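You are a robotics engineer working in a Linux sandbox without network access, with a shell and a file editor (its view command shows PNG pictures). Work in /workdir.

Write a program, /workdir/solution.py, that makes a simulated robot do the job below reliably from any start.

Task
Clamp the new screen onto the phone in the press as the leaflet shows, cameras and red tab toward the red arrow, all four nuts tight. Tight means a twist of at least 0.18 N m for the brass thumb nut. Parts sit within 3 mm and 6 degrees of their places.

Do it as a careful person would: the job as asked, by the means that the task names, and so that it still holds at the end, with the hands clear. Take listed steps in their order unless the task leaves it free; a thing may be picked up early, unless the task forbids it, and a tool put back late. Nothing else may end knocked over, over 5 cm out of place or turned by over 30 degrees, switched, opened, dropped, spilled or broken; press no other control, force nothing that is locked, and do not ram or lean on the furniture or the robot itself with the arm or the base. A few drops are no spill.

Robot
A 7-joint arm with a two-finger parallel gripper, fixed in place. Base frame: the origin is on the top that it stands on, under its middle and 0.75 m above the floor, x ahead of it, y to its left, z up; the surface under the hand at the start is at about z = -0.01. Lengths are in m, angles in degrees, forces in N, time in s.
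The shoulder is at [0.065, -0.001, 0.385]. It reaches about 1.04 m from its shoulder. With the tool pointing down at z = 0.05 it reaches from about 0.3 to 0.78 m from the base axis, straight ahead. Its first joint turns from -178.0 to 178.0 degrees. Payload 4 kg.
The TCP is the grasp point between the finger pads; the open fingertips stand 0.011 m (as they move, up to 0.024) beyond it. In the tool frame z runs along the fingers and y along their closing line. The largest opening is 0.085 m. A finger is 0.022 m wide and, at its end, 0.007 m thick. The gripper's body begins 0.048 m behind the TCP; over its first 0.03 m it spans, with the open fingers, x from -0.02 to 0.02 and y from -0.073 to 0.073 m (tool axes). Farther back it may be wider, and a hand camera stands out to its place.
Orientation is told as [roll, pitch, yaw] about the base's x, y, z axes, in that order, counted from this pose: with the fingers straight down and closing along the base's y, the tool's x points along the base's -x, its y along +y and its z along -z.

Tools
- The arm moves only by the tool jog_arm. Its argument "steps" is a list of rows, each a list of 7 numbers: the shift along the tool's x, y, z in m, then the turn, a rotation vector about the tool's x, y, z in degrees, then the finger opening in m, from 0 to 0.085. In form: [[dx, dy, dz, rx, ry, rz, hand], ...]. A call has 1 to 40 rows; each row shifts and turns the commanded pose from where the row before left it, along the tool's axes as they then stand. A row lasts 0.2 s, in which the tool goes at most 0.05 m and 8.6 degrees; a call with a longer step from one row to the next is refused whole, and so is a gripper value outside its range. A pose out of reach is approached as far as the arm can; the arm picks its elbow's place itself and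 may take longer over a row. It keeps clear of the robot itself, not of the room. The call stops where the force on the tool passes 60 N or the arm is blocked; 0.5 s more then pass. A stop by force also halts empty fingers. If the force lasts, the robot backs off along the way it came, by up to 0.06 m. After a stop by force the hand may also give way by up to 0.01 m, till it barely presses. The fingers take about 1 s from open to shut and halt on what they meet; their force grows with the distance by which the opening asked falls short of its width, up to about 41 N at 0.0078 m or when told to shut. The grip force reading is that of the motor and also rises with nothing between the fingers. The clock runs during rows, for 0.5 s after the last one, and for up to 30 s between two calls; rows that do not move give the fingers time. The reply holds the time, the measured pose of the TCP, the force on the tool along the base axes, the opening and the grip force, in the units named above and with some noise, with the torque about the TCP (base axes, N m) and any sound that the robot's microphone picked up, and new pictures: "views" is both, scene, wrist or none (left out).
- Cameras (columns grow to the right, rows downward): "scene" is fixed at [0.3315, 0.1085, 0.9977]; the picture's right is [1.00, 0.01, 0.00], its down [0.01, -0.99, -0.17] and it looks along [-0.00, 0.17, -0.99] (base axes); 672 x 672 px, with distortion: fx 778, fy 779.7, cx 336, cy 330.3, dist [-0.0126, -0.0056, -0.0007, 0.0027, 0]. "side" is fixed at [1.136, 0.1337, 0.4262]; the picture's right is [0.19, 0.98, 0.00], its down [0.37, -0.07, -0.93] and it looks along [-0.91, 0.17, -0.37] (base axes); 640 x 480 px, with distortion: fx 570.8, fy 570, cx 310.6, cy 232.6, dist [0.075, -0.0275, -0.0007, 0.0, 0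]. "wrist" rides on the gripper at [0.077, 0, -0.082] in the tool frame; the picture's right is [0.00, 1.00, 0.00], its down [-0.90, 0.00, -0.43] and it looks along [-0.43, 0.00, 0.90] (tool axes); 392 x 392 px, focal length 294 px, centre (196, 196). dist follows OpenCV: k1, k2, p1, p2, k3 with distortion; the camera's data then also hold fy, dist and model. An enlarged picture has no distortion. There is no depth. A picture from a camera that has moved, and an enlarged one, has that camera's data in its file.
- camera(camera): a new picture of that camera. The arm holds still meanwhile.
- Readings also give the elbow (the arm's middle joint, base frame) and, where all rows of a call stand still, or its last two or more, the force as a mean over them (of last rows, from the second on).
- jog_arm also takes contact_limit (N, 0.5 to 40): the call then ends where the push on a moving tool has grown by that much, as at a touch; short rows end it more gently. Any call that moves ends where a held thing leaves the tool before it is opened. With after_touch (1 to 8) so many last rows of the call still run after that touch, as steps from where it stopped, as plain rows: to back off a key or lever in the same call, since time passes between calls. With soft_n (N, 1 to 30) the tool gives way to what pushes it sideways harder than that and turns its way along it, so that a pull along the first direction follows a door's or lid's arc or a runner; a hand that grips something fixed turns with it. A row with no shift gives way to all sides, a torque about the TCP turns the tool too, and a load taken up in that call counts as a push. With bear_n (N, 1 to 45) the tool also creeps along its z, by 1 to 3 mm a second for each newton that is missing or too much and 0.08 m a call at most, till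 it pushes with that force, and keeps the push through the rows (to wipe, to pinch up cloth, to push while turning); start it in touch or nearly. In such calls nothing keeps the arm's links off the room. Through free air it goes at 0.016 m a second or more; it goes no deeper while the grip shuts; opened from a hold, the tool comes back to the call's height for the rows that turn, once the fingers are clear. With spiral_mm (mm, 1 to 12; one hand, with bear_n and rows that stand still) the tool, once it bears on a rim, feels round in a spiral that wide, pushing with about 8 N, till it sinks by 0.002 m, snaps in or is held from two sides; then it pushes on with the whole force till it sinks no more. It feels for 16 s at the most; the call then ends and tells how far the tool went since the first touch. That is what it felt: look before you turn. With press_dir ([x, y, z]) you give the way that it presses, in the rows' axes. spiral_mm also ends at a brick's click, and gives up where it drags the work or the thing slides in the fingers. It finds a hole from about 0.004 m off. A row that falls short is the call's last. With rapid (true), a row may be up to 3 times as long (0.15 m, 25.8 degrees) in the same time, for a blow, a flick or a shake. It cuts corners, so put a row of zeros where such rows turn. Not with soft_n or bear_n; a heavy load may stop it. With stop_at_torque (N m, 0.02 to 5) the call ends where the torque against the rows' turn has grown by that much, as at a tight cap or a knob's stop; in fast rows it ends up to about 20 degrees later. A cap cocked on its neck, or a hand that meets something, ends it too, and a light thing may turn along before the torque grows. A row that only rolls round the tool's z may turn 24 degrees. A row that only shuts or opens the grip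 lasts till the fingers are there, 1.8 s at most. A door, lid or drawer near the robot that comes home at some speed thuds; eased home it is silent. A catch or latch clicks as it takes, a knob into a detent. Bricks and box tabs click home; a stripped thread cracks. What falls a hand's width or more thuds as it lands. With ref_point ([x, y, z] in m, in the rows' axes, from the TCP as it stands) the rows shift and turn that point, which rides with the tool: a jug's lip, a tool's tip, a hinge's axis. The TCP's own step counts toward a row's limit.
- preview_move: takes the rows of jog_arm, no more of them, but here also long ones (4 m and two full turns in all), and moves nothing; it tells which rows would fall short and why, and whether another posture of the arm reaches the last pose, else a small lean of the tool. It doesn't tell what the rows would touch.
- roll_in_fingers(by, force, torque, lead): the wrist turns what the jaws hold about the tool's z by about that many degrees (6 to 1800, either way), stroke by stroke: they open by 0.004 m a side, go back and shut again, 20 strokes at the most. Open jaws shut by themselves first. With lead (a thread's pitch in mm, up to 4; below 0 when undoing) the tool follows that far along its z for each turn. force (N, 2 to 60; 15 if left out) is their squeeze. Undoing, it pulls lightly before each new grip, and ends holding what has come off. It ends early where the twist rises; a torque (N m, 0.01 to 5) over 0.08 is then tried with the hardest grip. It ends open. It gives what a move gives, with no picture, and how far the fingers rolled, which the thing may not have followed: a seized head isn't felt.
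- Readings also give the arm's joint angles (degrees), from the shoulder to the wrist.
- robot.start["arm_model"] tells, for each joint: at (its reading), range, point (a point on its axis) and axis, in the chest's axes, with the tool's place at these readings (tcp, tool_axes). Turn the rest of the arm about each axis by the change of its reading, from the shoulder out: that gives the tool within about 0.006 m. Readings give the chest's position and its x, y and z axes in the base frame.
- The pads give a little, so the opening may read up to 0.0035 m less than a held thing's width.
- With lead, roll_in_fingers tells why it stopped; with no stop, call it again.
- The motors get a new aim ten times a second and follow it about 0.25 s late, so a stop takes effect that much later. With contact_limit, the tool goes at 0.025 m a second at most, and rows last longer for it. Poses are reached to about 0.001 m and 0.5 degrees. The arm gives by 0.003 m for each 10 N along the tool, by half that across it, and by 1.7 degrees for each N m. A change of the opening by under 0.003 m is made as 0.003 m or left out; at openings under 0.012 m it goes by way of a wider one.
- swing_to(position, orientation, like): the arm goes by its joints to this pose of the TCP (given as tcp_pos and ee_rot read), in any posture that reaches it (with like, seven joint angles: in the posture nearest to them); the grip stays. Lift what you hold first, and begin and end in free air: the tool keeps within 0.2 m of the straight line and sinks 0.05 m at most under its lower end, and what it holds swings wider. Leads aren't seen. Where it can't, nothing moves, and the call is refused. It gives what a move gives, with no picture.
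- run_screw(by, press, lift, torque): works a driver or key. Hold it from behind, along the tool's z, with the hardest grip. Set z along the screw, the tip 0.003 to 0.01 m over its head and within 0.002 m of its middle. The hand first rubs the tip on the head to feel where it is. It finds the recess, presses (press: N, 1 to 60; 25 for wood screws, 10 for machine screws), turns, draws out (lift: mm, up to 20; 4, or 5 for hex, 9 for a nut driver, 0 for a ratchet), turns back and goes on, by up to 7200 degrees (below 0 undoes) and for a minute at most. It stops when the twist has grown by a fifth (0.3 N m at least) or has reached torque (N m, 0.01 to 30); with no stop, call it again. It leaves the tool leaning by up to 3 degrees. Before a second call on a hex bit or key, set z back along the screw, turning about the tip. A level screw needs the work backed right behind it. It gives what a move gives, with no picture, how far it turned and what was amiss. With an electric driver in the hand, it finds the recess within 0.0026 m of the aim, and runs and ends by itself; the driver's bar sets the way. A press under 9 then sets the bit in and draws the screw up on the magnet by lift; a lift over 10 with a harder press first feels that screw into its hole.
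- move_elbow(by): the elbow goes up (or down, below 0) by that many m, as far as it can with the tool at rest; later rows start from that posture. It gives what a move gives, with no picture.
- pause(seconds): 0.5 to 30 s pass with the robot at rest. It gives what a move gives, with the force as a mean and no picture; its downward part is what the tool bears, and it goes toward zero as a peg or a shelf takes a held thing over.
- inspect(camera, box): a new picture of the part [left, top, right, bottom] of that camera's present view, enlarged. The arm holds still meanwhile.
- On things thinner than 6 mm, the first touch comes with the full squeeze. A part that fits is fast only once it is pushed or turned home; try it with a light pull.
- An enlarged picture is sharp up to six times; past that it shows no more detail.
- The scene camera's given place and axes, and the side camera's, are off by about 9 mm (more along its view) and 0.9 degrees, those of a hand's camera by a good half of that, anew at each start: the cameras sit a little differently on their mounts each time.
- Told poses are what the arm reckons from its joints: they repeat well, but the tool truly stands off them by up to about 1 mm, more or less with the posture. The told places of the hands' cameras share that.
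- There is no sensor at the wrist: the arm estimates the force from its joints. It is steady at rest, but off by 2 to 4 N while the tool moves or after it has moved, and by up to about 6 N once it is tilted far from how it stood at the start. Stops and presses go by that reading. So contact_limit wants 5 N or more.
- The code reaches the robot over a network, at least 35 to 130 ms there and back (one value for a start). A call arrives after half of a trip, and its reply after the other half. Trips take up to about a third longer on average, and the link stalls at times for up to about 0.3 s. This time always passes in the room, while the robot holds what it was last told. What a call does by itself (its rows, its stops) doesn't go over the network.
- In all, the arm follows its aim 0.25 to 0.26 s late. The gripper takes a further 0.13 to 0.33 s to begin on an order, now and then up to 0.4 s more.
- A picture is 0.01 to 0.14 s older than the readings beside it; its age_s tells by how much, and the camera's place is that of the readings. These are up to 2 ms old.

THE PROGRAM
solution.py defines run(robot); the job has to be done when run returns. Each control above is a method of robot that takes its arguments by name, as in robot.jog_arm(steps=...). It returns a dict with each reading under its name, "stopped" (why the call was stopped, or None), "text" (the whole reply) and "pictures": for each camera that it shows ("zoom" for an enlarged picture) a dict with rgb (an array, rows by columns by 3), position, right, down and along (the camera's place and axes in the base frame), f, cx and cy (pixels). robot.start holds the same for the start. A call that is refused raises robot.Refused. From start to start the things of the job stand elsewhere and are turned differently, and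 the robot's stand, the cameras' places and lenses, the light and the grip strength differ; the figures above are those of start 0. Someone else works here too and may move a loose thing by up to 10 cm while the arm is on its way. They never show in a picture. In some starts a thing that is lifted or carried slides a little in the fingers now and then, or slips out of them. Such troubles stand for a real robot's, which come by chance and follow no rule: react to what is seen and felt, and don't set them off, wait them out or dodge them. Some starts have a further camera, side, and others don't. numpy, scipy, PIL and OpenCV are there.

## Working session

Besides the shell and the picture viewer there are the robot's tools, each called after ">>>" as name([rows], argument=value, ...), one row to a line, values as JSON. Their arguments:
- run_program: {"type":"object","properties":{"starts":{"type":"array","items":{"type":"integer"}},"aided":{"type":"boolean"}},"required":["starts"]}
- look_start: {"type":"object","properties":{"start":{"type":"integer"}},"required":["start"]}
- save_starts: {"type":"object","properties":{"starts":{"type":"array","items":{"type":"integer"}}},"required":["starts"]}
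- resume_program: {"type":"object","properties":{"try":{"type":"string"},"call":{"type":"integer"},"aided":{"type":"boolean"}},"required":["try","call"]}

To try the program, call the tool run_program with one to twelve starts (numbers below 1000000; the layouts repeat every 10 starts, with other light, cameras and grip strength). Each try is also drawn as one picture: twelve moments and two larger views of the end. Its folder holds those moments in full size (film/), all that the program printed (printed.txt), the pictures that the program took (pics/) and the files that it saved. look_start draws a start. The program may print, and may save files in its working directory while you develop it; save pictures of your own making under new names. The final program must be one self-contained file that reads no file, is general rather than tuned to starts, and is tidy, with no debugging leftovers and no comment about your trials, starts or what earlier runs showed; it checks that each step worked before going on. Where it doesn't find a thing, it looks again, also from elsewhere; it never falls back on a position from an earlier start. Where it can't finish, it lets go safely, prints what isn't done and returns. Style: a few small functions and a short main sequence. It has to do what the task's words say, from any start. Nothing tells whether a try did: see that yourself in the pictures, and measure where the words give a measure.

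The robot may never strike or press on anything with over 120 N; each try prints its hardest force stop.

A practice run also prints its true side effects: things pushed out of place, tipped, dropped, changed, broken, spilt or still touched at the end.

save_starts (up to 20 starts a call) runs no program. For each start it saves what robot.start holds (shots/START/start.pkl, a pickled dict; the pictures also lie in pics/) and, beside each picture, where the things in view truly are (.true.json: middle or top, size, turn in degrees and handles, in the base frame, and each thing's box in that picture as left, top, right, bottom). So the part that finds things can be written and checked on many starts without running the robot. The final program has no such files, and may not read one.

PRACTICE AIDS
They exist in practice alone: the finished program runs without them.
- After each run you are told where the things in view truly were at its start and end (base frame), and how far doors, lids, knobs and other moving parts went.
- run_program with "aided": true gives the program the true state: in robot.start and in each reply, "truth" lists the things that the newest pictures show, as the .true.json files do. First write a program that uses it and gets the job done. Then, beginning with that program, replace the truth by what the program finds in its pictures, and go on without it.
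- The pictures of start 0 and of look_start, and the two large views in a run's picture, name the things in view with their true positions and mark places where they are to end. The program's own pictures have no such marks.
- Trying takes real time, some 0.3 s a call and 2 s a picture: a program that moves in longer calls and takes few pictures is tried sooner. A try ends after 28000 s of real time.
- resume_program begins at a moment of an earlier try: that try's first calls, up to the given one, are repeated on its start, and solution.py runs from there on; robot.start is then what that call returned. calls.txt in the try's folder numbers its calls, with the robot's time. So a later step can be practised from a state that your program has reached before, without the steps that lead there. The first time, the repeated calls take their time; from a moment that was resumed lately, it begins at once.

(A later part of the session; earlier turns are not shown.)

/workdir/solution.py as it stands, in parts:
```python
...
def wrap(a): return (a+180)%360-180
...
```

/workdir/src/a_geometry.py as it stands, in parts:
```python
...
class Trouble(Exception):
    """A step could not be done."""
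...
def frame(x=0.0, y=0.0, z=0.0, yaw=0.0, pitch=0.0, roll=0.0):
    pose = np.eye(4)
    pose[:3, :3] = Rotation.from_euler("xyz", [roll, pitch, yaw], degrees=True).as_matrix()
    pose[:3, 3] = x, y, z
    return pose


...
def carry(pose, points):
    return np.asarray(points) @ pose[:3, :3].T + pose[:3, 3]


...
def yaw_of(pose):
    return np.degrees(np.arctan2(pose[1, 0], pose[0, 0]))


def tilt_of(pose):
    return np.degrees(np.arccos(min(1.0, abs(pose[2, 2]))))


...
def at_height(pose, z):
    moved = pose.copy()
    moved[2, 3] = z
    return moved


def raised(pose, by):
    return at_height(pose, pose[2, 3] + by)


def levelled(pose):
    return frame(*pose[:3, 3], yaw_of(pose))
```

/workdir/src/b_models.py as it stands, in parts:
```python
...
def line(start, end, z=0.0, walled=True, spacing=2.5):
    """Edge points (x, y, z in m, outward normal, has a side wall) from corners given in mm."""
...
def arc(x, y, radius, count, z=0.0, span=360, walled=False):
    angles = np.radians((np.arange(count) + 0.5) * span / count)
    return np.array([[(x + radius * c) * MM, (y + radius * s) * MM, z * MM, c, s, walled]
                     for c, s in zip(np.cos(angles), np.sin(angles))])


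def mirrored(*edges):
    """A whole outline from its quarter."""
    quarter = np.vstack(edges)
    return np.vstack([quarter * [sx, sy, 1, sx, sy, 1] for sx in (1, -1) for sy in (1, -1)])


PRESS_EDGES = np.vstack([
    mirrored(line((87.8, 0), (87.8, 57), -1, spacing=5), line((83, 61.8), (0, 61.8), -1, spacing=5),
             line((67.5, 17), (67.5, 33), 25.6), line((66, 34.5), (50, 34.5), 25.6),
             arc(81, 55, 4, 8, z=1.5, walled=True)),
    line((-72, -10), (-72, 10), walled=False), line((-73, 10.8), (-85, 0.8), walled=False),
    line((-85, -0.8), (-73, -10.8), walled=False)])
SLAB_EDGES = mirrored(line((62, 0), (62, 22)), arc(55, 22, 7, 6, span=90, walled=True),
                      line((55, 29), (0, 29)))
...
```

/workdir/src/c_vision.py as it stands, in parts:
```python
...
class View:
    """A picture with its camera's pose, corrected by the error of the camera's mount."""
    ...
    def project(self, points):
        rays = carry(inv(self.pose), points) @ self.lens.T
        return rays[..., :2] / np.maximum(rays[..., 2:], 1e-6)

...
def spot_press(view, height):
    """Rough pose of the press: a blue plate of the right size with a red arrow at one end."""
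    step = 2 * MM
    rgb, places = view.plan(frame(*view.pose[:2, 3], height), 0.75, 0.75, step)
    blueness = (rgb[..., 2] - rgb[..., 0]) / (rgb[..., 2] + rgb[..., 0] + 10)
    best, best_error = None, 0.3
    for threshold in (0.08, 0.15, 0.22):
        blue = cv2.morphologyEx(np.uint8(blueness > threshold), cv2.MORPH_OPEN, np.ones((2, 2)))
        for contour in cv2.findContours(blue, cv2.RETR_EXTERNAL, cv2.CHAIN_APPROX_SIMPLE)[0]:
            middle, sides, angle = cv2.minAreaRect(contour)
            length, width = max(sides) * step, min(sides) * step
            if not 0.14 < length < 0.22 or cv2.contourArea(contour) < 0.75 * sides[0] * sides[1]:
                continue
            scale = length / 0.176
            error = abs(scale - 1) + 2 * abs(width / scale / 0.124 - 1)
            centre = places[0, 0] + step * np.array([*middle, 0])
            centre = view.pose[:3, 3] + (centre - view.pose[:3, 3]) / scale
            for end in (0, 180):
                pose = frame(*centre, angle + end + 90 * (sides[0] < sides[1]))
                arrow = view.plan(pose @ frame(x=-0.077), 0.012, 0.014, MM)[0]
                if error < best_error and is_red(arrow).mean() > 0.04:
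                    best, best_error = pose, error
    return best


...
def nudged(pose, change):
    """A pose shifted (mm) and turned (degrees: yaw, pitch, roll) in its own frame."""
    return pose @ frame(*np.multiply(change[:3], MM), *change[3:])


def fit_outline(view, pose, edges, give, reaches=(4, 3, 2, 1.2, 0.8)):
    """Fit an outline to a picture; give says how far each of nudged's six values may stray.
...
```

View /workdir/v/a.png

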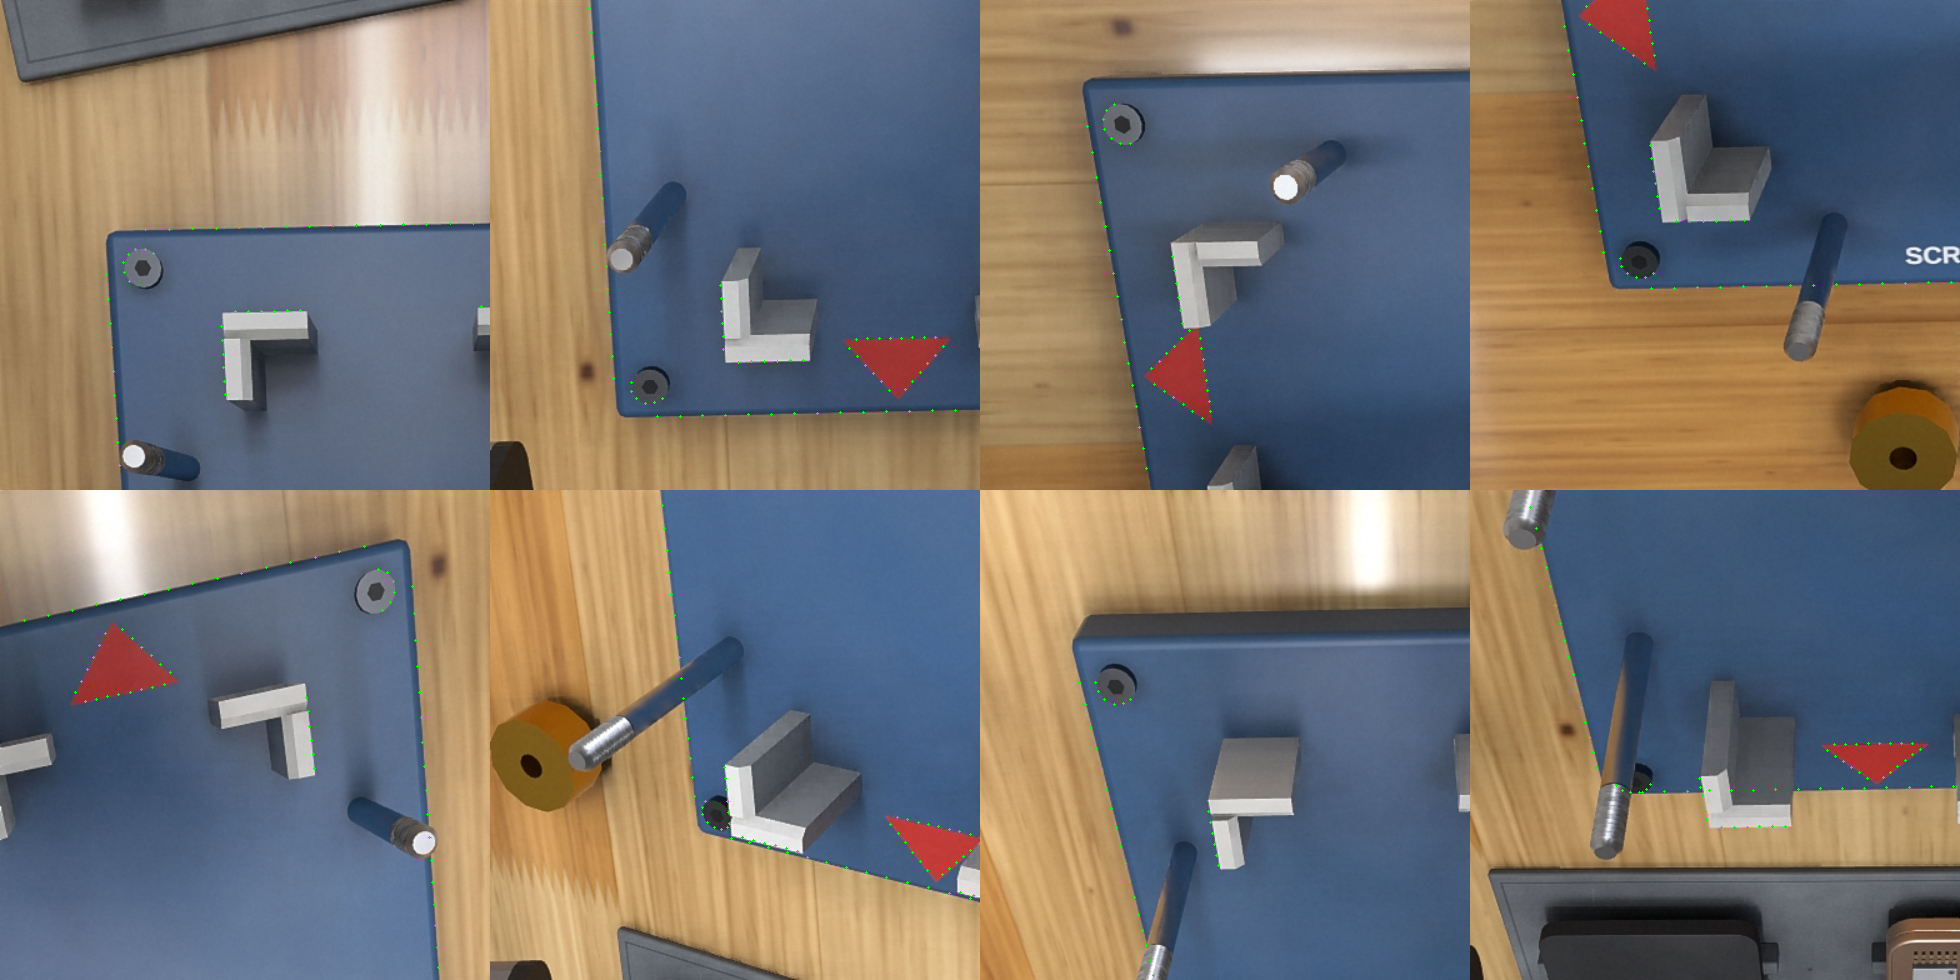

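```bash
cd /workdir; python3 - <<'EOF'
s=open('src/b_models.py').read()
a=s.index('PRESS_EDGES');b=s.index('SLAB_EDGES')
s=s[:a]+'''PRESS_EDGES = np.vstack([
    mirrored(line((89.7, 0), (89.7, 58), -1.7, spacing=5), line((84, 63.7), (0, 63.7), -1.7, spacing=5),
             line((67.5, 17), (67.5, 33), 25.9), line((66, 34.5), (50, 34.5), 25.9),
             arc(81, 55, 4, 8, z=2.3, walled=True)),
    line((-71.9, -10), (-71.9, 10), walled=False), line((-73, 11.3), (-85, 1), walled=False),
    line((-85, -1), (-73, -11.3), walled=False)])
'''+s[b:]
open('src/b_models.py','w').write(s)
s=open('src/c_vision.py').read().replace('length / 0.176','length / 0.180').replace('scale / 0.124','scale / 0.128')
open('src/c_vision.py','w').write(s)
EOF
cat > src/e_arm.py <<'EOF'


# ---------------------------------------------------------------- the arm

def fingertip_lead(opening):
    """How far the fingertips stand beyond the TCP; they swing forward as they close."""
    return np.sqrt(0.0575 ** 2 - (opening / 2 - 0.0055) ** 2) - 0.033


def bearing(pose):
    """Direction of a pose as seen from the arm's first joint."""
    return np.degrees(np.arctan2(pose[1, 3], pose[0, 3] - 0.06))


class Arm:
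    """Moves by absolute poses and takes pictures with the hand camera."""

    def __init__(self, robot):
        self.robot = robot
        self.take(robot.start)
        self.aim = self.pose
        self.opening = 0.085
        self.camera = inv(self.pose) @ View(robot.start["pictures"]["wrist"]).told
        self.mount = np.eye(4)

    def take(self, reading):
        self.reading = reading
        roll, pitch, yaw = reading["ee_rot"]
        self.pose = frame(*reading["tcp_pos"], yaw, pitch, roll) @ frame(pitch=180)

    def turn_to(self, goal):
        """The turn about the vertical that leads to goal, and the last joint's angle after it."""
        joint = self.reading["joint angles"][6] - (bearing(goal) - bearing(self.aim))
        end = wrap(joint + yaw_of(goal) - yaw_of(self.aim))
        return end - joint, end

    def rows(self, start, goal, step):
        turn = wrap(yaw_of(goal) - yaw_of(start))
        if abs(turn) > 20:
            turn = self.turn_to(goal)[0]
        lean = Rotation.from_matrix((inv(frame(yaw=turn) @ start) @ goal)[:3, :3]).as_rotvec()
        shift = goal[:3, 3] - start[:3, 3]
        count = 1 + int(max(np.linalg.norm(shift) / step, (abs(turn) + np.degrees(np.linalg.norm(lean))) / 8))
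        rows, last = [], start
        for share in np.arange(1, count + 1) / count:
            pose = frame(yaw=turn * share) @ start
            pose[:3, :3] = pose[:3, :3] @ Rotation.from_rotvec(lean * share).as_matrix()
            pose[:3, 3] = start[:3, 3] + shift * share
            row, last = inv(last) @ pose, pose
            rows.append([*row[:3, 3].tolist(),
                         *Rotation.from_matrix(row[:3, :3]).as_rotvec(degrees=True).tolist(), self.opening])
        return rows

    def jog(self, rows, **options):
        for first in range(0, len(rows), 40):
            self.take(self.robot.jog_arm(steps=rows[first:first + 40], views="none", **options))
            if self.reading["stopped"]:
                break

    def move(self, *goals, step=0.04, rest=0, **options):
        """Go through the poses in straight lines; true if the last one was reached."""
        legs = zip((self.aim, *goals), goals)
        rows = [row for start, goal in legs for row in self.rows(start, goal, step)]
        self.jog(rows + [[0.0] * 6 + [self.opening]] * rest, **options)
        stopped = self.reading["stopped"]
        aim = at_height(goals[-1], self.pose[2, 3]) if stopped else goals[-1]
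        miss = inv(aim) @ self.pose
        shift, turn = miss[:3, 3], Rotation.from_matrix(miss[:3, :3]).as_rotvec(degrees=True)
        on_course = np.linalg.norm(shift) < 4 * MM and np.linalg.norm(turn) < 2
        self.aim = aim @ frame(*0.3 * shift, *0.3 * turn[::-1]) if on_course else self.pose
        return on_course and not stopped

    def lower(self, goal, step=4 * MM, force=6):
        """Go down gently; true if nothing was in the way."""
        return self.move(goal, step=step, contact_limit=force)

    def grip(self, opening):
        self.opening = opening
        self.jog([[0.0] * 6 + [opening]])

    def view(self):
        return View(self.robot.camera(camera="wrist")["pictures"]["wrist"], self.mount)

    def close_view(self, points):
        """An enlarged picture of the part of the view that holds the points."""
        lens = self.robot.start["pictures"]["wrist"]
        rays = carry(inv(self.pose @ self.camera @ self.mount), points)
        pixels = rays[:, :2] / rays[:, 2:] * lens["f"] + [lens["cx"], lens["cy"]]
        full = len(lens["rgb"])
        side = np.clip(np.ptp(pixels, axis=0).max(), full / 6, full - 2)
        corner = np.clip((pixels.min(axis=0) + pixels.max(axis=0) - side) / 2, 0, full - side)
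        box = [int(value) for value in (*corner, *(corner + side))]
        return View(self.robot.inspect(camera="wrist", box=box)["pictures"]["zoom"], self.mount)

    def pose_in(self, view):
        """The tool's pose when a picture was taken."""
        return view.told @ inv(self.camera)
EOF
cat > src/f_press.py <<'EOF'


# ---------------------------------------------------------------- finding the press

def box_corners(pose, half_x, half_y):
    return carry(pose, [[sx * half_x, sy * half_y, 0] for sx in (1, -1) for sy in (1, -1)])


def viewpoint(target, heading, height):
    """The upright tool pose from which the camera looks steeply down on a target."""
    return frame(*target[:3, 3], heading) @ frame(x=0.3 * height - 0.055, z=height) @ DOWNWARD


def search_press(arm):
    """Look for the press with both cameras, from ever new places of the arm."""
    pictures = arm.robot.start["pictures"]
    views = [View(pictures["scene"]), View(pictures["wrist"])]
    side = np.sign(bearing(arm.pose)) or 1
    for angle in side * np.array([15, 45, 75, -15, -45, -75]):
        for view in views:
            press = spot_press(view, 0.01)
            if press is not None:
                return press
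        sweep = np.linspace(bearing(arm.aim), angle, 4)[1:]
        for pose in (frame(x=0.06, yaw=a) @ frame(x=0.48, z=0.34) @ DOWNWARD for a in sweep):
            arm.move(pose)
        views = [arm.view(), View(arm.robot.camera(camera="scene")["pictures"]["scene"])]
    raise Trouble("the press was not found")


def solve_mount(sightings, press):
    """The camera mount's error and the press's pose that agree with all sightings."""
    points = PRESS_EDGES[::4, :3]
    seen = [(view, view.project(carry(pose, points))) for view, pose in sightings]

    def unpack(values):
        return nudged(np.eye(4), values[:6]), nudged(press, [*values[6:], 0, 0])

    def residuals(values):
        mount, pose = unpack(values)
        misses = [values[:6] / [3, 3, 3, 1, 1, 1] * 0.1]
        for view, pixels in seen:
            view.pose = view.told @ mount
            misses.append((view.project(carry(pose, points)) - pixels).ravel())
        return np.concatenate(misses)

    fit = least_squares(residuals, np.zeros(10))
    print("mount", fit.x.round(2), "rms", np.std(fit.fun).round(2))
    return unpack(fit.x)


def measure_press(arm, rough):
    """Measure the press, and with it how the hand camera really sits, from several sides."""
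    sightings = []
    arm.move(at_height(arm.aim, max(arm.aim[2, 3], 0.32)))
    arm.move(at_height(viewpoint(rough, yaw_of(rough), 0.2), 0.32))
    for turn, height in ((-80, 0.19), (100, 0.19), (0, 0.2), (0, 0.11), (45, 0.17), (-45, 0.17)):
        arm.move(viewpoint(rough, yaw_of(rough) + turn, height), rest=2)
        view = arm.close_view(box_corners(rough, 0.115, 0.09)) if sightings else arm.view()
        spotted = spot_press(view, rough[2, 3])
        if spotted is None:
            print("no press"); continue
        pose, share = fit_outline(view, spotted, PRESS_EDGES, [5, 5, 10, 3, 1, 1])
        print("press", pose[:3, 3].round(4), yaw_of(pose).round(2), tilt_of(pose).round(2), share)
        if share > 0.6:
            rough = rough if sightings else levelled(pose)
            sightings.append((view, pose))
        if len(sightings) == 4:
            arm.mount, press = solve_mount(sightings, rough)
            return touch_press(arm, press)
    raise Trouble("the press could not be measured")


def touch_press(arm, press):
    """Pictures from upright poses leave the height open: settle it by a light touch."""
    arm.opening = 0.058
    tool = press @ frame(z=fingertip_lead(arm.opening)) @ DOWNWARD
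    arm.move(raised(tool, 0.1))
    arm.move(raised(tool, 0.035))
    if arm.lower(raised(tool, -0.035)) or abs(arm.pose[2, 3] - tool[2, 3]) > 0.03:
        raise Trouble("the press's bed was not where it was seen")
    error = arm.pose[2, 3] - tool[2, 3]
    print("touch", error)
    camera = arm.pose @ arm.camera
    arm.mount = inv(camera) @ raised(camera @ arm.mount, error)
    arm.move(raised(arm.aim, 0.12))
    return raised(press, error)
EOF
cat > gather.py <<'EOF'

def run(robot):
    import pickle
    np.set_printoptions(suppress=True,precision=4,linewidth=160)
    arm=Arm(robot)
    mv=arm.move
    def move(*g,**k):
        ok=mv(*g,**k); m=inv(g[-1])@arm.pose
        print('  mv',g[-1][:3,3],round(yaw_of(g[-1])),ok,(m[:3,3]*1e3).round(1),Rotation.from_matrix(m[:3,:3]).as_rotvec(degrees=True).round(1),np.round(arm.reading['joint angles']),arm.reading['clock'])
        return ok
    arm.move=move
    press=measure_press(arm,search_press(arm))
    print('PRESS',press[:3,3],yaw_of(press))
    table=press[2,3]-0.016
    data=dict(press=press,mount=arm.mount,camera=arm.camera,views=[])
    things={}
    def shot(tag,pts=None,t=None):
        if pts is None:
            r=robot.camera(camera='wrist'); p=r['pictures']['wrist']
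        else:
            keep={}
            class Spy:
                start=robot.start
                def inspect(s,**k): keep['r']=robot.inspect(**k); return keep['r']
            arm.robot=Spy(); arm.close_view(pts); arm.robot=robot
            r=keep['r']; p=r['pictures']['zoom']
        data['views'].append(dict(tag=tag,pic=dict(p),truth=r.get('truth'),thing=t))
        return r.get('truth') or []
    arm.opening=0.085
    seen=[]
    for x,y,h in [(0.22,-0.03,0),(0,-0.13,0),(0,0.1,0),(-0.21,-0.02,0)]:
        arm.move(viewpoint(press@frame(x,y),yaw_of(press)+h,0.29))
        for t in shot('survey'):
            if t['name'].split()[-1] in ('cushion','screen','pad','plate','bar','nut') or t['name']=='screenless phone':
                if not any(np.allclose(t['centre'],o['centre'],atol=0.003) for o in seen): seen.append(t)
    print(len(seen),'things')
    seen.sort(key=lambda t:(inv(press)@[*t['centre'],1])[0])
    for t in seen:
        h=t['yaw']; nut='nut' in t['name']
        if nut: h=yaw_of(press)-90*np.sign((inv(press)@[*t['centre'],1])[1])
        top=frame(*t['centre'][:2],t['foot_top_z'][1],h)
        half=np.array(t['size'][:2])/2
        arm.move(at_height(top@DOWNWARD,table+0.15))
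        shot('look',box_corners(top,*(half+0.025)),t)
        if not nut and t['name']!='new screen':
            arm.move(raised(top@DOWNWARD,0.04)); shot('near',box_corners(top,*(half+0.012)),t)
            arm.move(at_height(top@DOWNWARD,table+0.15))
    pickle.dump(data,open('data.pkl','wb'))
EOF
cat src/[abcef]_*.py gather.py > solution.py
```

```text
(no output)
```

>>> run_program(starts=[0,1,2,3,4,5,6,17,8,9], aided=true)

```text
start 0: the program ran to its end; ended at 81 s after 64 calls; force stops 0; side effects: none; picture: runs/009_start0/film.png
truly, at the start (base frame, m): black rubber cushion middle [0.134, 0.414, 0.003], turned -1.0 degrees; screenless phone middle [0.132, 0.322, 0.004], turned -1.0 degrees; new screen middle [0.13, 0.234, 0.002], turned -1.0 degrees; orange silicone pad middle [0.58, 0.198, 0.003], turned 9.0 degrees; pressure plate middle [0.566, 0.285, 0.005], turned 9.0 degrees; red clamp bar middle [0.553, 0.364, 0.005], turned 9.0 degrees; red clamp bar middle [0.545, 0.418, 0.005], turned 9.0 degrees; brass thumb nut middle [0.263, 0.461, -0.002], turned 42.0 degrees; brass thumb nut middle [0.419, 0.463, -0.002], turned -123.0 degrees; brass thumb nut middle [0.359, 0.181, -0.002], turned -174.0 degrees; brass thumb nut middle [0.318, 0.24, -0.002], turned -26.0 degrees; grey phone mat middle [0.132, 0.324, -0.005], turned -1.0 degrees; screen press leaflet middle [0.327, 0.619, 0.123], turned 2.0 degrees
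truly, at the end (base frame, m): black rubber cushion middle [0.134, 0.414, 0.003], turned -1.0 degrees; screenless phone middle [0.132, 0.322, 0.004], turned -1.0 degrees; new screen middle [0.13, 0.234, 0.002], turned -1.0 degrees; orange silicone pad middle [0.58, 0.198, 0.003], turned 9.0 degrees; pressure plate middle [0.566, 0.285, 0.005], turned 9.0 degrees; red clamp bar middle [0.553, 0.364, 0.005], turned 9.0 degrees; red clamp bar middle [0.545, 0.418, 0.005], turned 9.0 degrees; brass thumb nut middle [0.263, 0.461, -0.002], turned 42.0 degrees; brass thumb nut middle [0.419, 0.463, -0.002], turned -123.0 degrees; brass thumb nut middle [0.359, 0.181, -0.002], turned -174.0 degrees; brass thumb nut middle [0.318, 0.24, -0.002], turned -26.0 degrees; grey press parts mat middle [0.563, 0.301, -0.005], turned 9.0 degrees; sleeved phone middle [0.748, 0.228, -0.001], turned 90.0 degrees; wall charger middle [0.747, 0.342, 0.001], turned 0.0 degrees; return label middle [0.75, 0.434, 0.043], turned 0.0 degrees; steel label block middle [0.75, 0.451, 0.016], turned 0.0 degrees
rue [ 0.3 -0.9  0.5] [-0.1  0.  -0.2] [ 76.  27.   4. 143. -10.  10. -64.] 41.5
  mv [0.132  0.322  0.1398] -1 True [ 0.5 -0.5  0. ] [-0.1 -0.   0.3] [ 82.  32.   7. 128. -10.  21. -68.] 42.9
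  mv [0.132 0.322 0.047] -1 True [ 0.2 -0.5 -0.1] [-0.1 -0.   0.3] [ 78.  47.   1. 129. -13.   4. -66.] 44.4
  mv [0.132  0.322  0.1398] -1 True [ 0.1  0.2 -0.6] [0.2 0.  0.3] [ 83.  31.   8. 128. -11.  21. -67.] 45.6
  mv [0.134  0.414  0.1398] -1 True [-0.3  0.1  0.2] [ 0.1 -0.  -0.2] [ 86.  38.   9. 111. -11.  32. -70.] 46.9
  mv [0.134 0.414 0.045] -1 True [ 0.5 -0.4  0.1] [ 0.1 -0.  -0.2] [ 83.  50.   6. 112. -14.  18. -68.] 48.1
  mv [0.134  0.414  0.1398] -1 True [ 0.5 -0.4  0. ] [ 0.2 -0.  -0.2] [ 86.  38.   8. 111. -10.  32. -71.] 49.5
  mv [0.263  0.461  0.1398] -90 True [-0.2 -0.1  0.2] [-0.   0.2  0.1] [  86.   48.   33.   94.  -33.   48. -130.] 52.4
  mv [0.318  0.24   0.1398] 90 True [-0.4  0.2  0. ] [-0.3  0.3 -0.1] [ 29.  34. -18. 124.  25.  25.  22.] 57.6
  mv [0.359  0.181  0.1398] 90 True [-0.9 -0.2 -0.1] [-0.2  0.1 -0.1] [ 17.  34. -19. 124.  26.  25.  33.] 58.7
  mv [0.419  0.463  0.1398] -90 True [ 0.1 -0.7  0.9] [-0.   0.4  0.1] [  67.   56.   30.   75.  -29.   58. -123.] 64.0
  mv [0.545  0.418  0.1398] 9 True [0.7 1.2 0.9] [ 0.1 -0.1  0.2] [ 43.  60.   6.  59.  -6.  62. -28.] 67.2
  mv [0.545 0.418 0.05 ] 9 True [ 1.   0.1 -0.6] [ 0.1 -0.1  0.1] [ 43.  67.   5.  59.  -6.  54. -28.] 68.4
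  mv [0.545  0.418  0.1398] 9 True [-0.7  0.1  0.9] [ 0.  -0.1  0.1] [ 43.  60.   5.  59.  -5.  62. -29.] 69.7
  mv [0.553  0.364  0.1398] 9 True [-1.3 -0.2  0.3] [ 0.2 -0.1  0.1] [ 38.  56.   5.  67.  -5.  57. -24.] 70.6
  mv [0.553 0.364 0.05 ] 9 True [-0.5  0.4  0.6] [ 0.1 -0.1  0.1] [ 38.  64.   4.  68.  -5.  48. -24.] 72.0
  mv [0.553  0.364  0.1398] 9 True [-0.   0.3 -0.6] [ 0.1 -0.1  0.1] [ 39.  56.   7.  67.  -7.  57. -23.] 74.0
  mv [0.566  0.285  0.1398] 9 True [-0.6  0.3 -0.5] [ 0.1  0.3 -0.1] [ 32.  52.   6.  76.  -6.  52. -16.] 74.9
  mv [0.566 0.285 0.05 ] 9 True [0.2 1.1 0.5] [-0.2 -0.1 -0.1] [ 32.  61.   5.  76.  -6.  43. -16.] 76.1
  mv [0.566  0.285  0.1398] 9 True [-0.4  0.2 -0.3] [-0.2  0.  -0.1] [ 32.  52.   6.  76.  -5.  52. -16.] 77.3
  mv [0.58   0.198  0.1398] 9 True [-0.7  0.2 -0.2] [-0.1  0.  -0.1] [23. 50.  5. 82. -5. 49. -8.] 78.5
  mv [0.58  0.198 0.046] 9 True [ 0.8 -0.1 -0.8] [-0.2 -0.  -0. ] [23. 59.  4. 82. -5. 39. -8.] 79.7
  mv [0.58   0.198  0.1398] 9 True [ 0.2  0.2 -0.1] [-0.2  0.  -0.1] [23. 50.  5. 82. -4. 49. -8.] 80.9

start 1: the program ran to its end; ended at 87 s after 64 calls; force stops 0; side effects: none; picture: runs/009_start1/film.png
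truly, at the start (base frame, m): black rubber cushion middle [0.317, -0.09, 0.013], turned -39.0 degrees; screenless phone middle [0.259, -0.161, 0.014], turned -39.0 degrees; new screen middle [0.203, -0.229, 0.012], turned -39.0 degrees; orange silicone pad middle [0.48, -0.536, 0.013], turned -40.0 degrees; pressure plate middle [0.537, -0.469, 0.015], turned -40.0 degrees; red clamp bar middle [0.588, -0.408, 0.015], turned -40.0 degrees; red clamp bar middle [0.623, -0.366, 0.015], turned -40.0 degrees; brass thumb nut middle [0.33, -0.383, 0.008], turned 164.0 degrees; brass thumb nut middle [0.262, -0.35, 0.008], turned 159.0 degrees; brass thumb nut middle [0.462, -0.157, 0.008], turned 95.0 degrees; brass thumb nut middle [0.544, -0.242, 0.008], turned 113.0 degrees; grey press parts mat middle [0.547, -0.457, 0.005], turned -40.0 degrees; screen press leaflet middle [0.607, -0.099, 0.133], turned -41.0 degrees; grey phone mat middle [0.26, -0.16, 0.005], turned -39.0 degrees
truly, at the end (base frame, m): black rubber cushion middle [0.317, -0.09, 0.013], turned -39.0 degrees; screenless phone middle [0.259, -0.161, 0.014], turned -39.0 degrees; new screen middle [0.203, -0.229, 0.012], turned -39.0 degrees; orange silicone pad middle [0.48, -0.536, 0.013], turned -40.0 degrees; pressure plate middle [0.537, -0.469, 0.015], turned -40.0 degrees; red clamp bar middle [0.588, -0.408, 0.015], turned -40.0 degrees; red clamp bar middle [0.623, -0.366, 0.015], turned -40.0 degrees; brass thumb nut middle [0.33, -0.383, 0.008], turned 164.0 degrees; brass thumb nut middle [0.262, -0.35, 0.008], turned 159.0 degrees; brass thumb nut middle [0.462, -0.157, 0.008], turned 95.0 degrees; brass thumb nut middle [0.544, -0.242, 0.008], turned 113.0 degrees; grey press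 parts mat middle [0.547, -0.457, 0.005], turned -40.0 degrees; sleeved phone middle [0.619, -0.651, 0.009], turned 45.0 degrees; wall charger middle [0.699, -0.569, 0.011], turned -45.0 degrees; return label middle [0.766, -0.506, 0.053], turned -45.0 degrees; teal mailer left inner wall middle [0.731, -0.681, 0.002], turned to 0.0 degrees (shut 90.0, open 0.0)
truly, parts that move: teal mailer left inner wall turns from 90 (shut) to 0 (open) degrees: 0 at the start, 0 to 0 on the way, 0 at the end
9 True [0.2 0.7 0.2] [ 0.  -0.2 -0. ] [-17.  46.   4. 139.  28.  -6. -47.] 44.9
  mv [ 0.317  -0.09    0.1493] -39 True [ 0.4 -0.3  0. ] [-0.1  0.1  0. ] [-30.  28. -14. 137.  23.  17. -44.] 46.1
  mv [ 0.259  -0.161   0.1493] -39 True [0.1 0.1 0. ] [ 0.2 -0.  -0. ] [-53.  27. -17. 140.  29.  16. -30.] 47.3
  mv [ 0.259 -0.161  0.057] -39 True [0.  0.4 0.5] [ 0.  -0.2 -0. ] [-34.  46.   8. 142.  34. -10. -34.] 48.6
  mv [ 0.259  -0.161   0.1493] -39 True [-0.9  0.5  0.1] [-0.3  0.3  0. ] [-52.  27. -16. 141.  31.  15. -32.] 49.8
  mv [ 0.203  -0.229   0.1493] -39 True [0.4 0.5 0.7] [ 0.1  0.2 -0. ] [-74.  28. -20. 138.  32.  18. -14.] 51.0
  mv [ 0.262  -0.35    0.1493] 44 True [ 0.6 -0.1  0.7] [-0.1  0.1 -0. ] [-92.  46. -48. 113.  50.  44.  58.] 54.0
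  mv [ 0.462  -0.157   0.1493] -136 True [-0.7 -0.1  0.4] [0.2 0.1 0.1] [ -20.   37.    3.  109.   -3.   34. -112.] 59.4
  mv [ 0.33   -0.383   0.1493] 44 True [-1.1  0.8  0.6] [-0.   0.1  0.1] [-84.  51. -47. 100.  47.  51.  60.] 64.6
  mv [ 0.544  -0.242   0.1493] -136 True [-0.2  0.2  0.6] [-0.2  0.  -0.1] [ -26.   47.    0.   85.   -0.   48. -108.] 69.9
  mv [ 0.623  -0.366   0.1493] -40 True [-0.6 -0.2  1.5] [-0.2 -0.3 -0.2] [-40.  66. -21.  46.  20.  71. -16.] 73.0
  mv [ 0.623 -0.366  0.06 ] -40 True [ 0.3 -1.3  0.4] [-0.2 -0.1 -0. ] [-40.  73. -20.  48.  22.  63. -17.] 74.4
  mv [ 0.623  -0.366   0.1493] -40 True [-0.7  0.1  0.8] [-0.1 -0.1 -0.1] [-40.  66. -21.  46.  20.  71. -16.] 75.7
  mv [ 0.588  -0.408   0.1493] -40 True [-0.2 -0.1  0.4] [ 0.4 -0.  -0.1] [-46.  65. -23.  48.  22.  70. -12.] 76.7
  mv [ 0.588 -0.408  0.06 ] -40 True [ 0.2 -0.1 -0.4] [ 0.2 -0.1 -0.1] [-45.  72. -21.  49.  22.  62. -12.] 77.9
  mv [ 0.588  -0.408   0.1493] -40 True [-0.4  0.3  0.4] [ 0.2 -0.  -0.1] [-46.  65. -22.  48.  21.  70. -12.] 79.2
  mv [ 0.537  -0.469   0.1493] -40 True [ 0.6 -0.9 -0.4] [-0.1  0.  -0.1] [-52.  65. -22.  47.  21.  70.  -5.] 80.1
  mv [ 0.537 -0.469  0.06 ] -40 True [-0.2  0.7  0.8] [-0.3  0.  -0.1] [-52.  72. -22.  49.  24.  62.  -7.] 81.5
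  mv [ 0.537  -0.469   0.1493] -40 True [-0.4  0.  -0.6] [-0.2  0.1 -0.1] [-52.  65. -22.  48.  22.  70.  -5.] 82.8
  mv [ 0.48   -0.536   0.1493] -40 True [0.  0.4 0.1] [ 0.1 -0.   0. ] [-59.  68. -22.  42.  21.  73.   3.] 84.2
  mv [ 0.48  -0.536  0.056] -40 True [ 0.3  0.2 -0.1] [ 0.  -0.  -0.1] [-59.  75. -22.  44.  24.  65.   2.] 85.6
  mv [ 0.48   -0.536   0.1493] -40 True [-0.2 -0.5 -0.1] [ 0.1  0.1 -0. ] [-59.  67. -22.  43.  22.  73.   3.] 86.8

start 2: the program crashed; ended at 26 s after 14 calls; force stops 0; side effects: none; picture: runs/009_start2/film.png
truly, at the start (base frame, m): black rubber cushion middle [0.158, 0.39, 0.003], turned 1.0 degrees; screenless phone middle [0.16, 0.298, 0.004], turned 1.0 degrees; new screen middle [0.161, 0.21, 0.002], turned 1.0 degrees; orange silicone pad middle [0.582, 0.208, 0.003], turned 9.0 degrees; pressure plate middle [0.568, 0.295, 0.005], turned 9.0 degrees; red clamp bar middle [0.556, 0.374, 0.005], turned 9.0 degrees; red clamp bar middle [0.548, 0.427, 0.005], turned 9.0 degrees; brass thumb nut middle [0.172, 0.506, -0.002], turned 42.0 degrees; brass thumb nut middle [0.304, 0.225, -0.002], turned -69.0 degrees; brass thumb nut middle [0.436, 0.253, -0.002], turned 76.0 degrees; brass thumb nut middle [0.356, 0.205, -0.002], turned -60.0 degrees
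truly, at the end (base frame, m): black rubber cushion middle [0.158, 0.39, 0.003], turned 1.0 degrees; screenless phone middle [0.16, 0.298, 0.004], turned 1.0 degrees; new screen middle [0.161, 0.21, 0.002], turned 1.0 degrees; orange silicone pad middle [0.582, 0.208, 0.003], turned 9.0 degrees; pressure plate middle [0.568, 0.295, 0.005], turned 9.0 degrees; red clamp bar middle [0.556, 0.374, 0.005], turned 9.0 degrees; red clamp bar middle [0.548, 0.427, 0.005], turned 9.0 degrees; brass thumb nut middle [0.172, 0.506, -0.002], turned 42.0 degrees; brass thumb nut middle [0.304, 0.225, -0.002], turned -69.0 degrees; brass thumb nut middle [0.436, 0.253, -0.002], turned 76.0 degrees; brass thumb nut middle [0.356, 0.205, -0.002], turned -60.0 degrees; screen press leaflet middle [0.433, 0.589, 0.123], turned 0.0 degrees; grey phone mat middle [0.159, 0.3, -0.005], turned 1.0 degrees; grey press parts mat middle [0.566, 0.311, -0.005], turned 9.0 degrees; wall charger middle [0.747, 0.342, 0.001], turned 0.0 degrees; return label middle [0.75, 0.434, 0.043], turned 0.0 degrees
  mv [0.5442 0.0047 0.3471] 180 True [0.  0.  0.1] [0. 0. 0.] [-35.  43. -68.  82.  40.  82. 147.] 0.8
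  mv [0.3639 0.3462 0.32  ] 0 True [ 0.4 -0.8  1. ] [-0.2 -0.2  0.3] [ 33.  28. -24.  90.  12.  65. -59.] 6.0
  mv [0.3592 0.3443 0.1674] -80 True [ 0.4 -0.3  0.6] [0.  0.1 0. ] [  48.   38.   -1.  103.    1.   40. -130.] 9.1
press [ 0.3449  0.3562 -0.0089] 0.35 0.5 0.6233766233766234
  mv [0.3446 0.3582 0.1811] 100 True [0.2 0.2 0.2] [-0.1 -0.1 -0.1] [ 22.  47. -49. 101.  44.  53.  11.] 14.8
press [0.3453 0.3507 0.0012] 0.5 0.49 0.9548387096774194
  mv [0.3499 0.3562 0.1911] 0 True [ 0.1 -0.3 -0.8] [0.1 0.  0.1] [ 34.  38. -25. 100.  21.  46. -69.] 18.6
press [0.344  0.3494 0.0013] 0.51 0.1 0.9894179894179894
  mv [0.3229 0.3561 0.1011] 0 True [-0.1  0.3  0.1] [ 0. -0. -0.] [ 41.  46. -18. 107.  26.  31. -76.] 20.4
press [ 0.3385  0.3516 -0.0052] 0.52 0.26 0.5195530726256983
  mv [0.3421 0.3534 0.1611] 45 True [0.6 0.3 0.1] [-0.1  0.1  0.3] [ 29.  44. -35. 103.  35.  44. -37.] 22.8
press [ 0.346   0.3499 -0.0077] 0.48 1.29 0.5053191489361702
  mv [0.3421 0.359  0.1611] -45 True [ 0.  -0.1 -0.7] [0.1 0.1 0.1] [  45.   39.  -11.  103.   11.   39. -106.] 26.4
press [ 0.3442  0.3541 -0.0083] 0.22 0.83 0.5079365079365079
Traceback (most recent call last):
  File "solution.py", line 415, in run
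    press=measure_press(arm,search_press(arm))
  File "solution.py", line 387, in measure_press
    raise Trouble("the press could not be measured")
<run_path>.Trouble: the press could not be measured

start 3: the program ran to its end; ended at 76 s after 64 calls; force stops 0; side effects: none; picture: runs/009_start3/film.png
truly, at the start (base frame, m): black rubber cushion middle [0.301, -0.111, 0.013], turned -40.0 degrees; screenless phone middle [0.242, -0.181, 0.014], turned -40.0 degrees; new screen middle [0.185, -0.248, 0.012], turned -40.0 degrees; orange silicone pad middle [0.473, -0.494, 0.013], turned -48.0 degrees; pressure plate middle [0.538, -0.434, 0.015], turned -48.0 degrees; red clamp bar middle [0.597, -0.38, 0.015], turned -48.0 degrees; red clamp bar middle [0.637, -0.344, 0.015], turned -48.0 degrees; brass thumb nut middle [0.286, -0.311, 0.008], turned 119.0 degrees; brass thumb nut middle [0.534, -0.219, 0.008], turned -75.0 degrees; brass thumb nut middle [0.354, -0.374, 0.008], turned 108.0 degrees; brass thumb nut middle [0.267, -0.382, 0.008], turned -99.0 degrees; grey phone mat middle [0.243, -0.179, 0.005], turned -40.0 degrees
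truly, at the end (base frame, m): black rubber cushion middle [0.301, -0.111, 0.013], turned -40.0 degrees; screenless phone middle [0.242, -0.181, 0.014], turned -40.0 degrees; new screen middle [0.185, -0.248, 0.012], turned -40.0 degrees; orange silicone pad middle [0.473, -0.494, 0.013], turned -48.0 degrees; pressure plate middle [0.538, -0.434, 0.015], turned -48.0 degrees; red clamp bar middle [0.597, -0.38, 0.015], turned -48.0 degrees; red clamp bar middle [0.637, -0.344, 0.015], turned -48.0 degrees; brass thumb nut middle [0.286, -0.311, 0.008], turned 119.0 degrees; brass thumb nut middle [0.534, -0.219, 0.008], turned -75.0 degrees; brass thumb nut middle [0.354, -0.374, 0.008], turned 108.0 degrees; brass thumb nut middle [0.267, -0.382, 0.008], turned -99.0 degrees; grey press parts mat middle [0.549, -0.424, 0.005], turned -48.0 degrees; return label middle [0.766, -0.506, 0.053], turned -45.0 degrees; steel label block middle [0.778, -0.494, 0.026], turned -45.0 degrees; wall charger middle [0.699, -0.569, 0.011], turned -45.0 degrees; screen press leaflet middle [0.578, -0.066, 0.133], turned -43.0 degrees
0.055] -40 True [ 0.   0.8 -0.8] [-0.1 -0.2  0.1] [-20.  46.   6. 141.  36.  -8. -51.] 42.4
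  mv [ 0.301  -0.111   0.1501] -40 True [-0.3  0.8 -1.2] [-0.1  0.2 -0.2] [-40.  27. -19. 139.  30.  17. -46.] 43.8
  mv [ 0.242  -0.181   0.1501] -40 True [-0.6  0.1  0.5] [ 0.2 -0.  -0.1] [-62.  28. -22. 140.  35.  17. -31.] 45.0
  mv [ 0.242 -0.181  0.057] -40 True [0.3 0.1 0. ] [ 0.2 -0.  -0.1] [-37.  46.  11. 143.  46. -12. -41.] 46.2
  mv [ 0.242  -0.181   0.1501] -40 True [-0.4  0.2 -0.5] [-0.2  0.2 -0.1] [-62.  27. -21. 140.  36.  17. -32.] 47.4
  mv [ 0.185  -0.248   0.1501] -40 True [0.2 0.2 0.3] [ 0.1 -0.  -0.1] [-83.  30. -25. 136.  36.  20. -14.] 48.7
  mv [ 0.286  -0.311   0.1501] 43 True [-0.2  0.5  0.2] [ 0.2 -0.1  0.1] [-87.  46. -50. 116.  52.  44.  47.] 51.6
  mv [ 0.267  -0.382   0.1501] 43 True [-0.7 -0.3  0.5] [0.2 0.  0.4] [-93.  50. -50. 106.  50.  49.  59.] 52.7
  mv [ 0.354  -0.374   0.1501] 43 True [ 0.7 -0.7  0.7] [ 0.3 -0.2 -0.1] [-81.  53. -50.  98.  49.  54.  54.] 53.9
  mv [ 0.534  -0.219   0.1501] -137 True [0.6 0.  0.3] [0.3 0.  0.1] [ -26.   45.   -2.   90.    2.   45. -114.] 59.1
  mv [ 0.538  -0.434   0.1501] -48 True [-0.1 -0.2 -0.1] [ 0.4 -0.  -0.1] [-52.  62. -24.  56.  23.  66. -18.] 62.2
  mv [ 0.538 -0.434  0.06 ] -48 True [ 0.1  0.1 -0.7] [-0.1 -0.1  0.1] [-52.  70. -23.  57.  26.  58. -20.] 63.4
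  mv [ 0.538  -0.434   0.1501] -48 True [-0.  -0.1 -0.2] [-0.1 -0.   0.1] [-52.  62. -24.  56.  23.  66. -18.] 64.6
  mv [ 0.473  -0.494   0.1501] -48 True [ 0.1 -0.2  0.6] [ 0.1 -0.1  0.1] [-60.  62. -26.  56.  24.  66. -11.] 65.7
  mv [ 0.473 -0.494  0.056] -48 True [ 0.1 -0.3  0.1] [-0.1 -0.2  0.1] [-59.  70. -23.  57.  26.  57. -12.] 66.9
  mv [ 0.473  -0.494   0.1501] -48 True [-0.3  0.9 -0.4] [-0.1 -0.   0.1] [-60.  62. -25.  56.  24.  66. -11.] 68.2
  mv [ 0.597  -0.38    0.1501] -48 True [-0.4 -0.3 -0.4] [ 0.   0.2 -0.3] [-44.  64. -25.  52.  24.  68. -24.] 69.7
  mv [ 0.597 -0.38   0.06 ] -48 True [-0.1 -0.1 -1.2] [-0.1  0.1 -0.2] [-44.  71. -22.  53.  25.  60. -25.] 70.9
  mv [ 0.597  -0.38    0.1501] -48 True [-0.4 -0.3 -0.5] [ 0.   0.2 -0.2] [-44.  64. -24.  52.  24.  68. -24.] 72.1
  mv [ 0.637  -0.344   0.1501] -48 True [0.3 1.  0.7] [-0.2  0.1  0. ] [-39.  66. -24.  46.  23.  71. -27.] 73.1
  mv [ 0.637 -0.344  0.06 ] -48 True [-0.1 -0.1  0.5] [ 0.   0.1 -0.1] [-39.  73. -23.  48.  25.  63. -28.] 74.4
  mv [ 0.637  -0.344   0.1501] -48 True [-0.1 -0.1 -0.1] [ 0.1 -0.   0. ] [-39.  66. -24.  46.  23.  71. -27.] 75.6

start 4: the program crashed; ended at 27 s after 14 calls; force stops 0; side effects: none; picture: runs/009_start4/film.png
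truly, at the start (base frame, m): black rubber cushion middle [0.158, 0.389, 0.003], turned 2.0 degrees; screenless phone middle [0.161, 0.297, 0.004], turned 2.0 degrees; new screen middle [0.165, 0.209, 0.002], turned 2.0 degrees; orange silicone pad middle [0.536, 0.217, 0.003], turned -17.0 degrees; pressure plate middle [0.562, 0.301, 0.005], turned -17.0 degrees; red clamp bar middle [0.585, 0.378, 0.005], turned -17.0 degrees; red clamp bar middle [0.6, 0.429, 0.005], turned -17.0 degrees; brass thumb nut middle [0.391, 0.193, -0.002], turned 78.0 degrees; brass thumb nut middle [0.382, 0.474, -0.002], turned -124.0 degrees; brass thumb nut middle [0.222, 0.475, -0.002], turned -60.0 degrees; brass thumb nut middle [0.285, 0.174, -0.002], turned -36.0 degrees; grey phone mat middle [0.161, 0.299, -0.005], turned 2.0 degrees; screen press leaflet middle [0.386, 0.62, 0.123], turned -2.0 degrees; grey press parts mat middle [0.566, 0.316, -0.005], turned -17.0 degrees
truly, at the end (base frame, m): black rubber cushion middle [0.158, 0.389, 0.003], turned 2.0 degrees; screenless phone middle [0.161, 0.297, 0.004], turned 2.0 degrees; new screen middle [0.165, 0.209, 0.002], turned 2.0 degrees; orange silicone pad middle [0.536, 0.217, 0.003], turned -17.0 degrees; pressure plate middle [0.562, 0.301, 0.005], turned -17.0 degrees; red clamp bar middle [0.585, 0.378, 0.005], turned -17.0 degrees; red clamp bar middle [0.6, 0.429, 0.005], turned -17.0 degrees; brass thumb nut middle [0.391, 0.193, -0.002], turned 78.0 degrees; brass thumb nut middle [0.382, 0.474, -0.002], turned -124.0 degrees; brass thumb nut middle [0.222, 0.475, -0.002], turned -60.0 degrees; brass thumb nut middle [0.285, 0.174, -0.002], turned -36.0 degrees; grey phone mat middle [0.161, 0.299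, -0.005], turned 2.0 degrees; screen press leaflet middle [0.386, 0.62, 0.123], turned -2.0 degrees; grey press parts mat middle [0.566, 0.316, -0.005], turned -17.0 degrees; wall charger middle [0.747, 0.342, 0.001], turned 0.0 degrees; return label middle [0.75, 0.434, 0.043], turned 0.0 degrees
  mv [0.2623 0.3787 0.32  ] 180 True [ 0.  -0.5  0.1] [0. 0. 0.] [ 55.  22.  -9.  97.   4.  62. 115.] 1.4
  mv [0.3249 0.3587 0.32  ] 0 True [ 0.1  0.  -0.1] [-0.   0.2  0.2] [ 75.  25.  32.  95. -14.  64. -40.] 6.5
  mv [0.3203 0.3568 0.1674] -80 True [ 0.4 -1.1  0.2] [-0.1  0.3  0. ] [ 83.  43.  45. 107. -40.  48. -97.] 9.7
press [0.3417 0.3537 0.0071] -0.06 0.48 0.935064935064935
  mv [0.3414 0.3557 0.1971] 100 True [ 0.4 -0.  -0.1] [-0.3  0.1  0.1] [ 50.  34.  -3. 102.   2.  44.  46.] 15.3
press [0.3508 0.3477 0.0071] -0.03 0.35 0.967948717948718
  mv [0.3467 0.3537 0.2071] 0 True [-0.6  0.  -0.1] [ 0.2 -0.1 -0.1] [ 67.  34.  24. 102. -19.  48. -34.] 19.0
press [ 0.3426  0.349  -0.0044] 0.11 2.23 0.5502645502645502
  mv [0.3197 0.3537 0.1171] 0 True [ 0.4  0.6 -0.2] [ 0.2 -0.1 -0.1] [ 66.  43.  19. 109. -24.  33. -31.] 20.7
press [ 0.3379  0.3484 -0.0004] 0.06 1.55 0.5139664804469274
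  mv [0.3389 0.3509 0.1771] 45 True [ 0.  -0.  -0.4] [-0.2  0.2  0.1] [ 58.  36.   9. 104.  -8.  40.   0.] 23.1
press [ 0.3474  0.3459 -0.0034] -0.07 1.22 0.526595744680851
  mv [0.3389 0.3565 0.1771] -45 True [-0.5 -0.  -0.4] [ 0.1 -0.1  0.1] [ 74.  39.  34. 104. -30.  46. -70.] 26.6
press [0.3409 0.351  0.0071] 0.01 0.32 0.9629629629629629
Traceback (most recent call last):
  File "solution.py", line 415, in run
    press=measure_press(arm,search_press(arm))
  File "solution.py", line 387, in measure_press
    raise Trouble("the press could not be measured")
<run_path>.Trouble: the press could not be measured

start 5: the program ran to its end; ended at 79 s after 64 calls; force stops 0; side effects: none; picture: runs/009_start5/film.png
truly, at the start (base frame, m): black rubber cushion middle [0.307, -0.118, 0.013], turned -43.0 degrees; screenless phone middle [0.244, -0.185, 0.014], turned -43.0 degrees; new screen middle [0.183, -0.249, 0.012], turned -43.0 degrees; orange silicone pad middle [0.479, -0.504, 0.013], turned -38.0 degrees; pressure plate middle [0.532, -0.434, 0.015], turned -38.0 degrees; red clamp bar middle [0.581, -0.371, 0.015], turned -38.0 degrees; red clamp bar middle [0.614, -0.328, 0.015], turned -38.0 degrees; brass thumb nut middle [0.414, -0.107, 0.008], turned -4.0 degrees; brass thumb nut middle [0.313, -0.364, 0.008], turned -16.0 degrees; brass thumb nut middle [0.364, -0.423, 0.008], turned -12.0 degrees; brass thumb nut middle [0.234, -0.363, 0.008], turned 137.0 degrees; grey phone mat middle [0.245, -0.183, 0.005], turned -43.0 degrees; yellow scrap dish middle [-0.125, -0.45, 0.018], turned 45.0 degrees; grey press parts mat middle [0.542, -0.422, 0.005], turned -38.0 degrees
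truly, at the end (base frame, m): black rubber cushion middle [0.307, -0.118, 0.013], turned -43.0 degrees; screenless phone middle [0.244, -0.185, 0.014], turned -43.0 degrees; new screen middle [0.183, -0.249, 0.012], turned -43.0 degrees; orange silicone pad middle [0.479, -0.504, 0.013], turned -38.0 degrees; pressure plate middle [0.532, -0.434, 0.015], turned -38.0 degrees; red clamp bar middle [0.581, -0.371, 0.015], turned -38.0 degrees; red clamp bar middle [0.614, -0.328, 0.015], turned -38.0 degrees; brass thumb nut middle [0.414, -0.107, 0.008], turned -4.0 degrees; brass thumb nut middle [0.313, -0.364, 0.008], turned -16.0 degrees; brass thumb nut middle [0.364, -0.423, 0.008], turned -12.0 degrees; brass thumb nut middle [0.234, -0.363, 0.008], turned 137.0 degrees; grey press parts mat middle [0.542, -0.422, 0.005], turned -38.0 degrees; sleeved phone middle [0.619, -0.651, 0.009], turned 45.0 degrees; wall charger middle [0.699, -0.569, 0.011], turned -45.0 degrees; return label middle [0.766, -0.506, 0.053], turned -45.0 degrees; steel label block middle [0.778, -0.494, 0.026], turned -45.0 degrees
 [ 0.7  0.9 -0.1] [-0.1 -0.   0. ] [-23.  46.   4. 139.  30.  -6. -47.] 41.9
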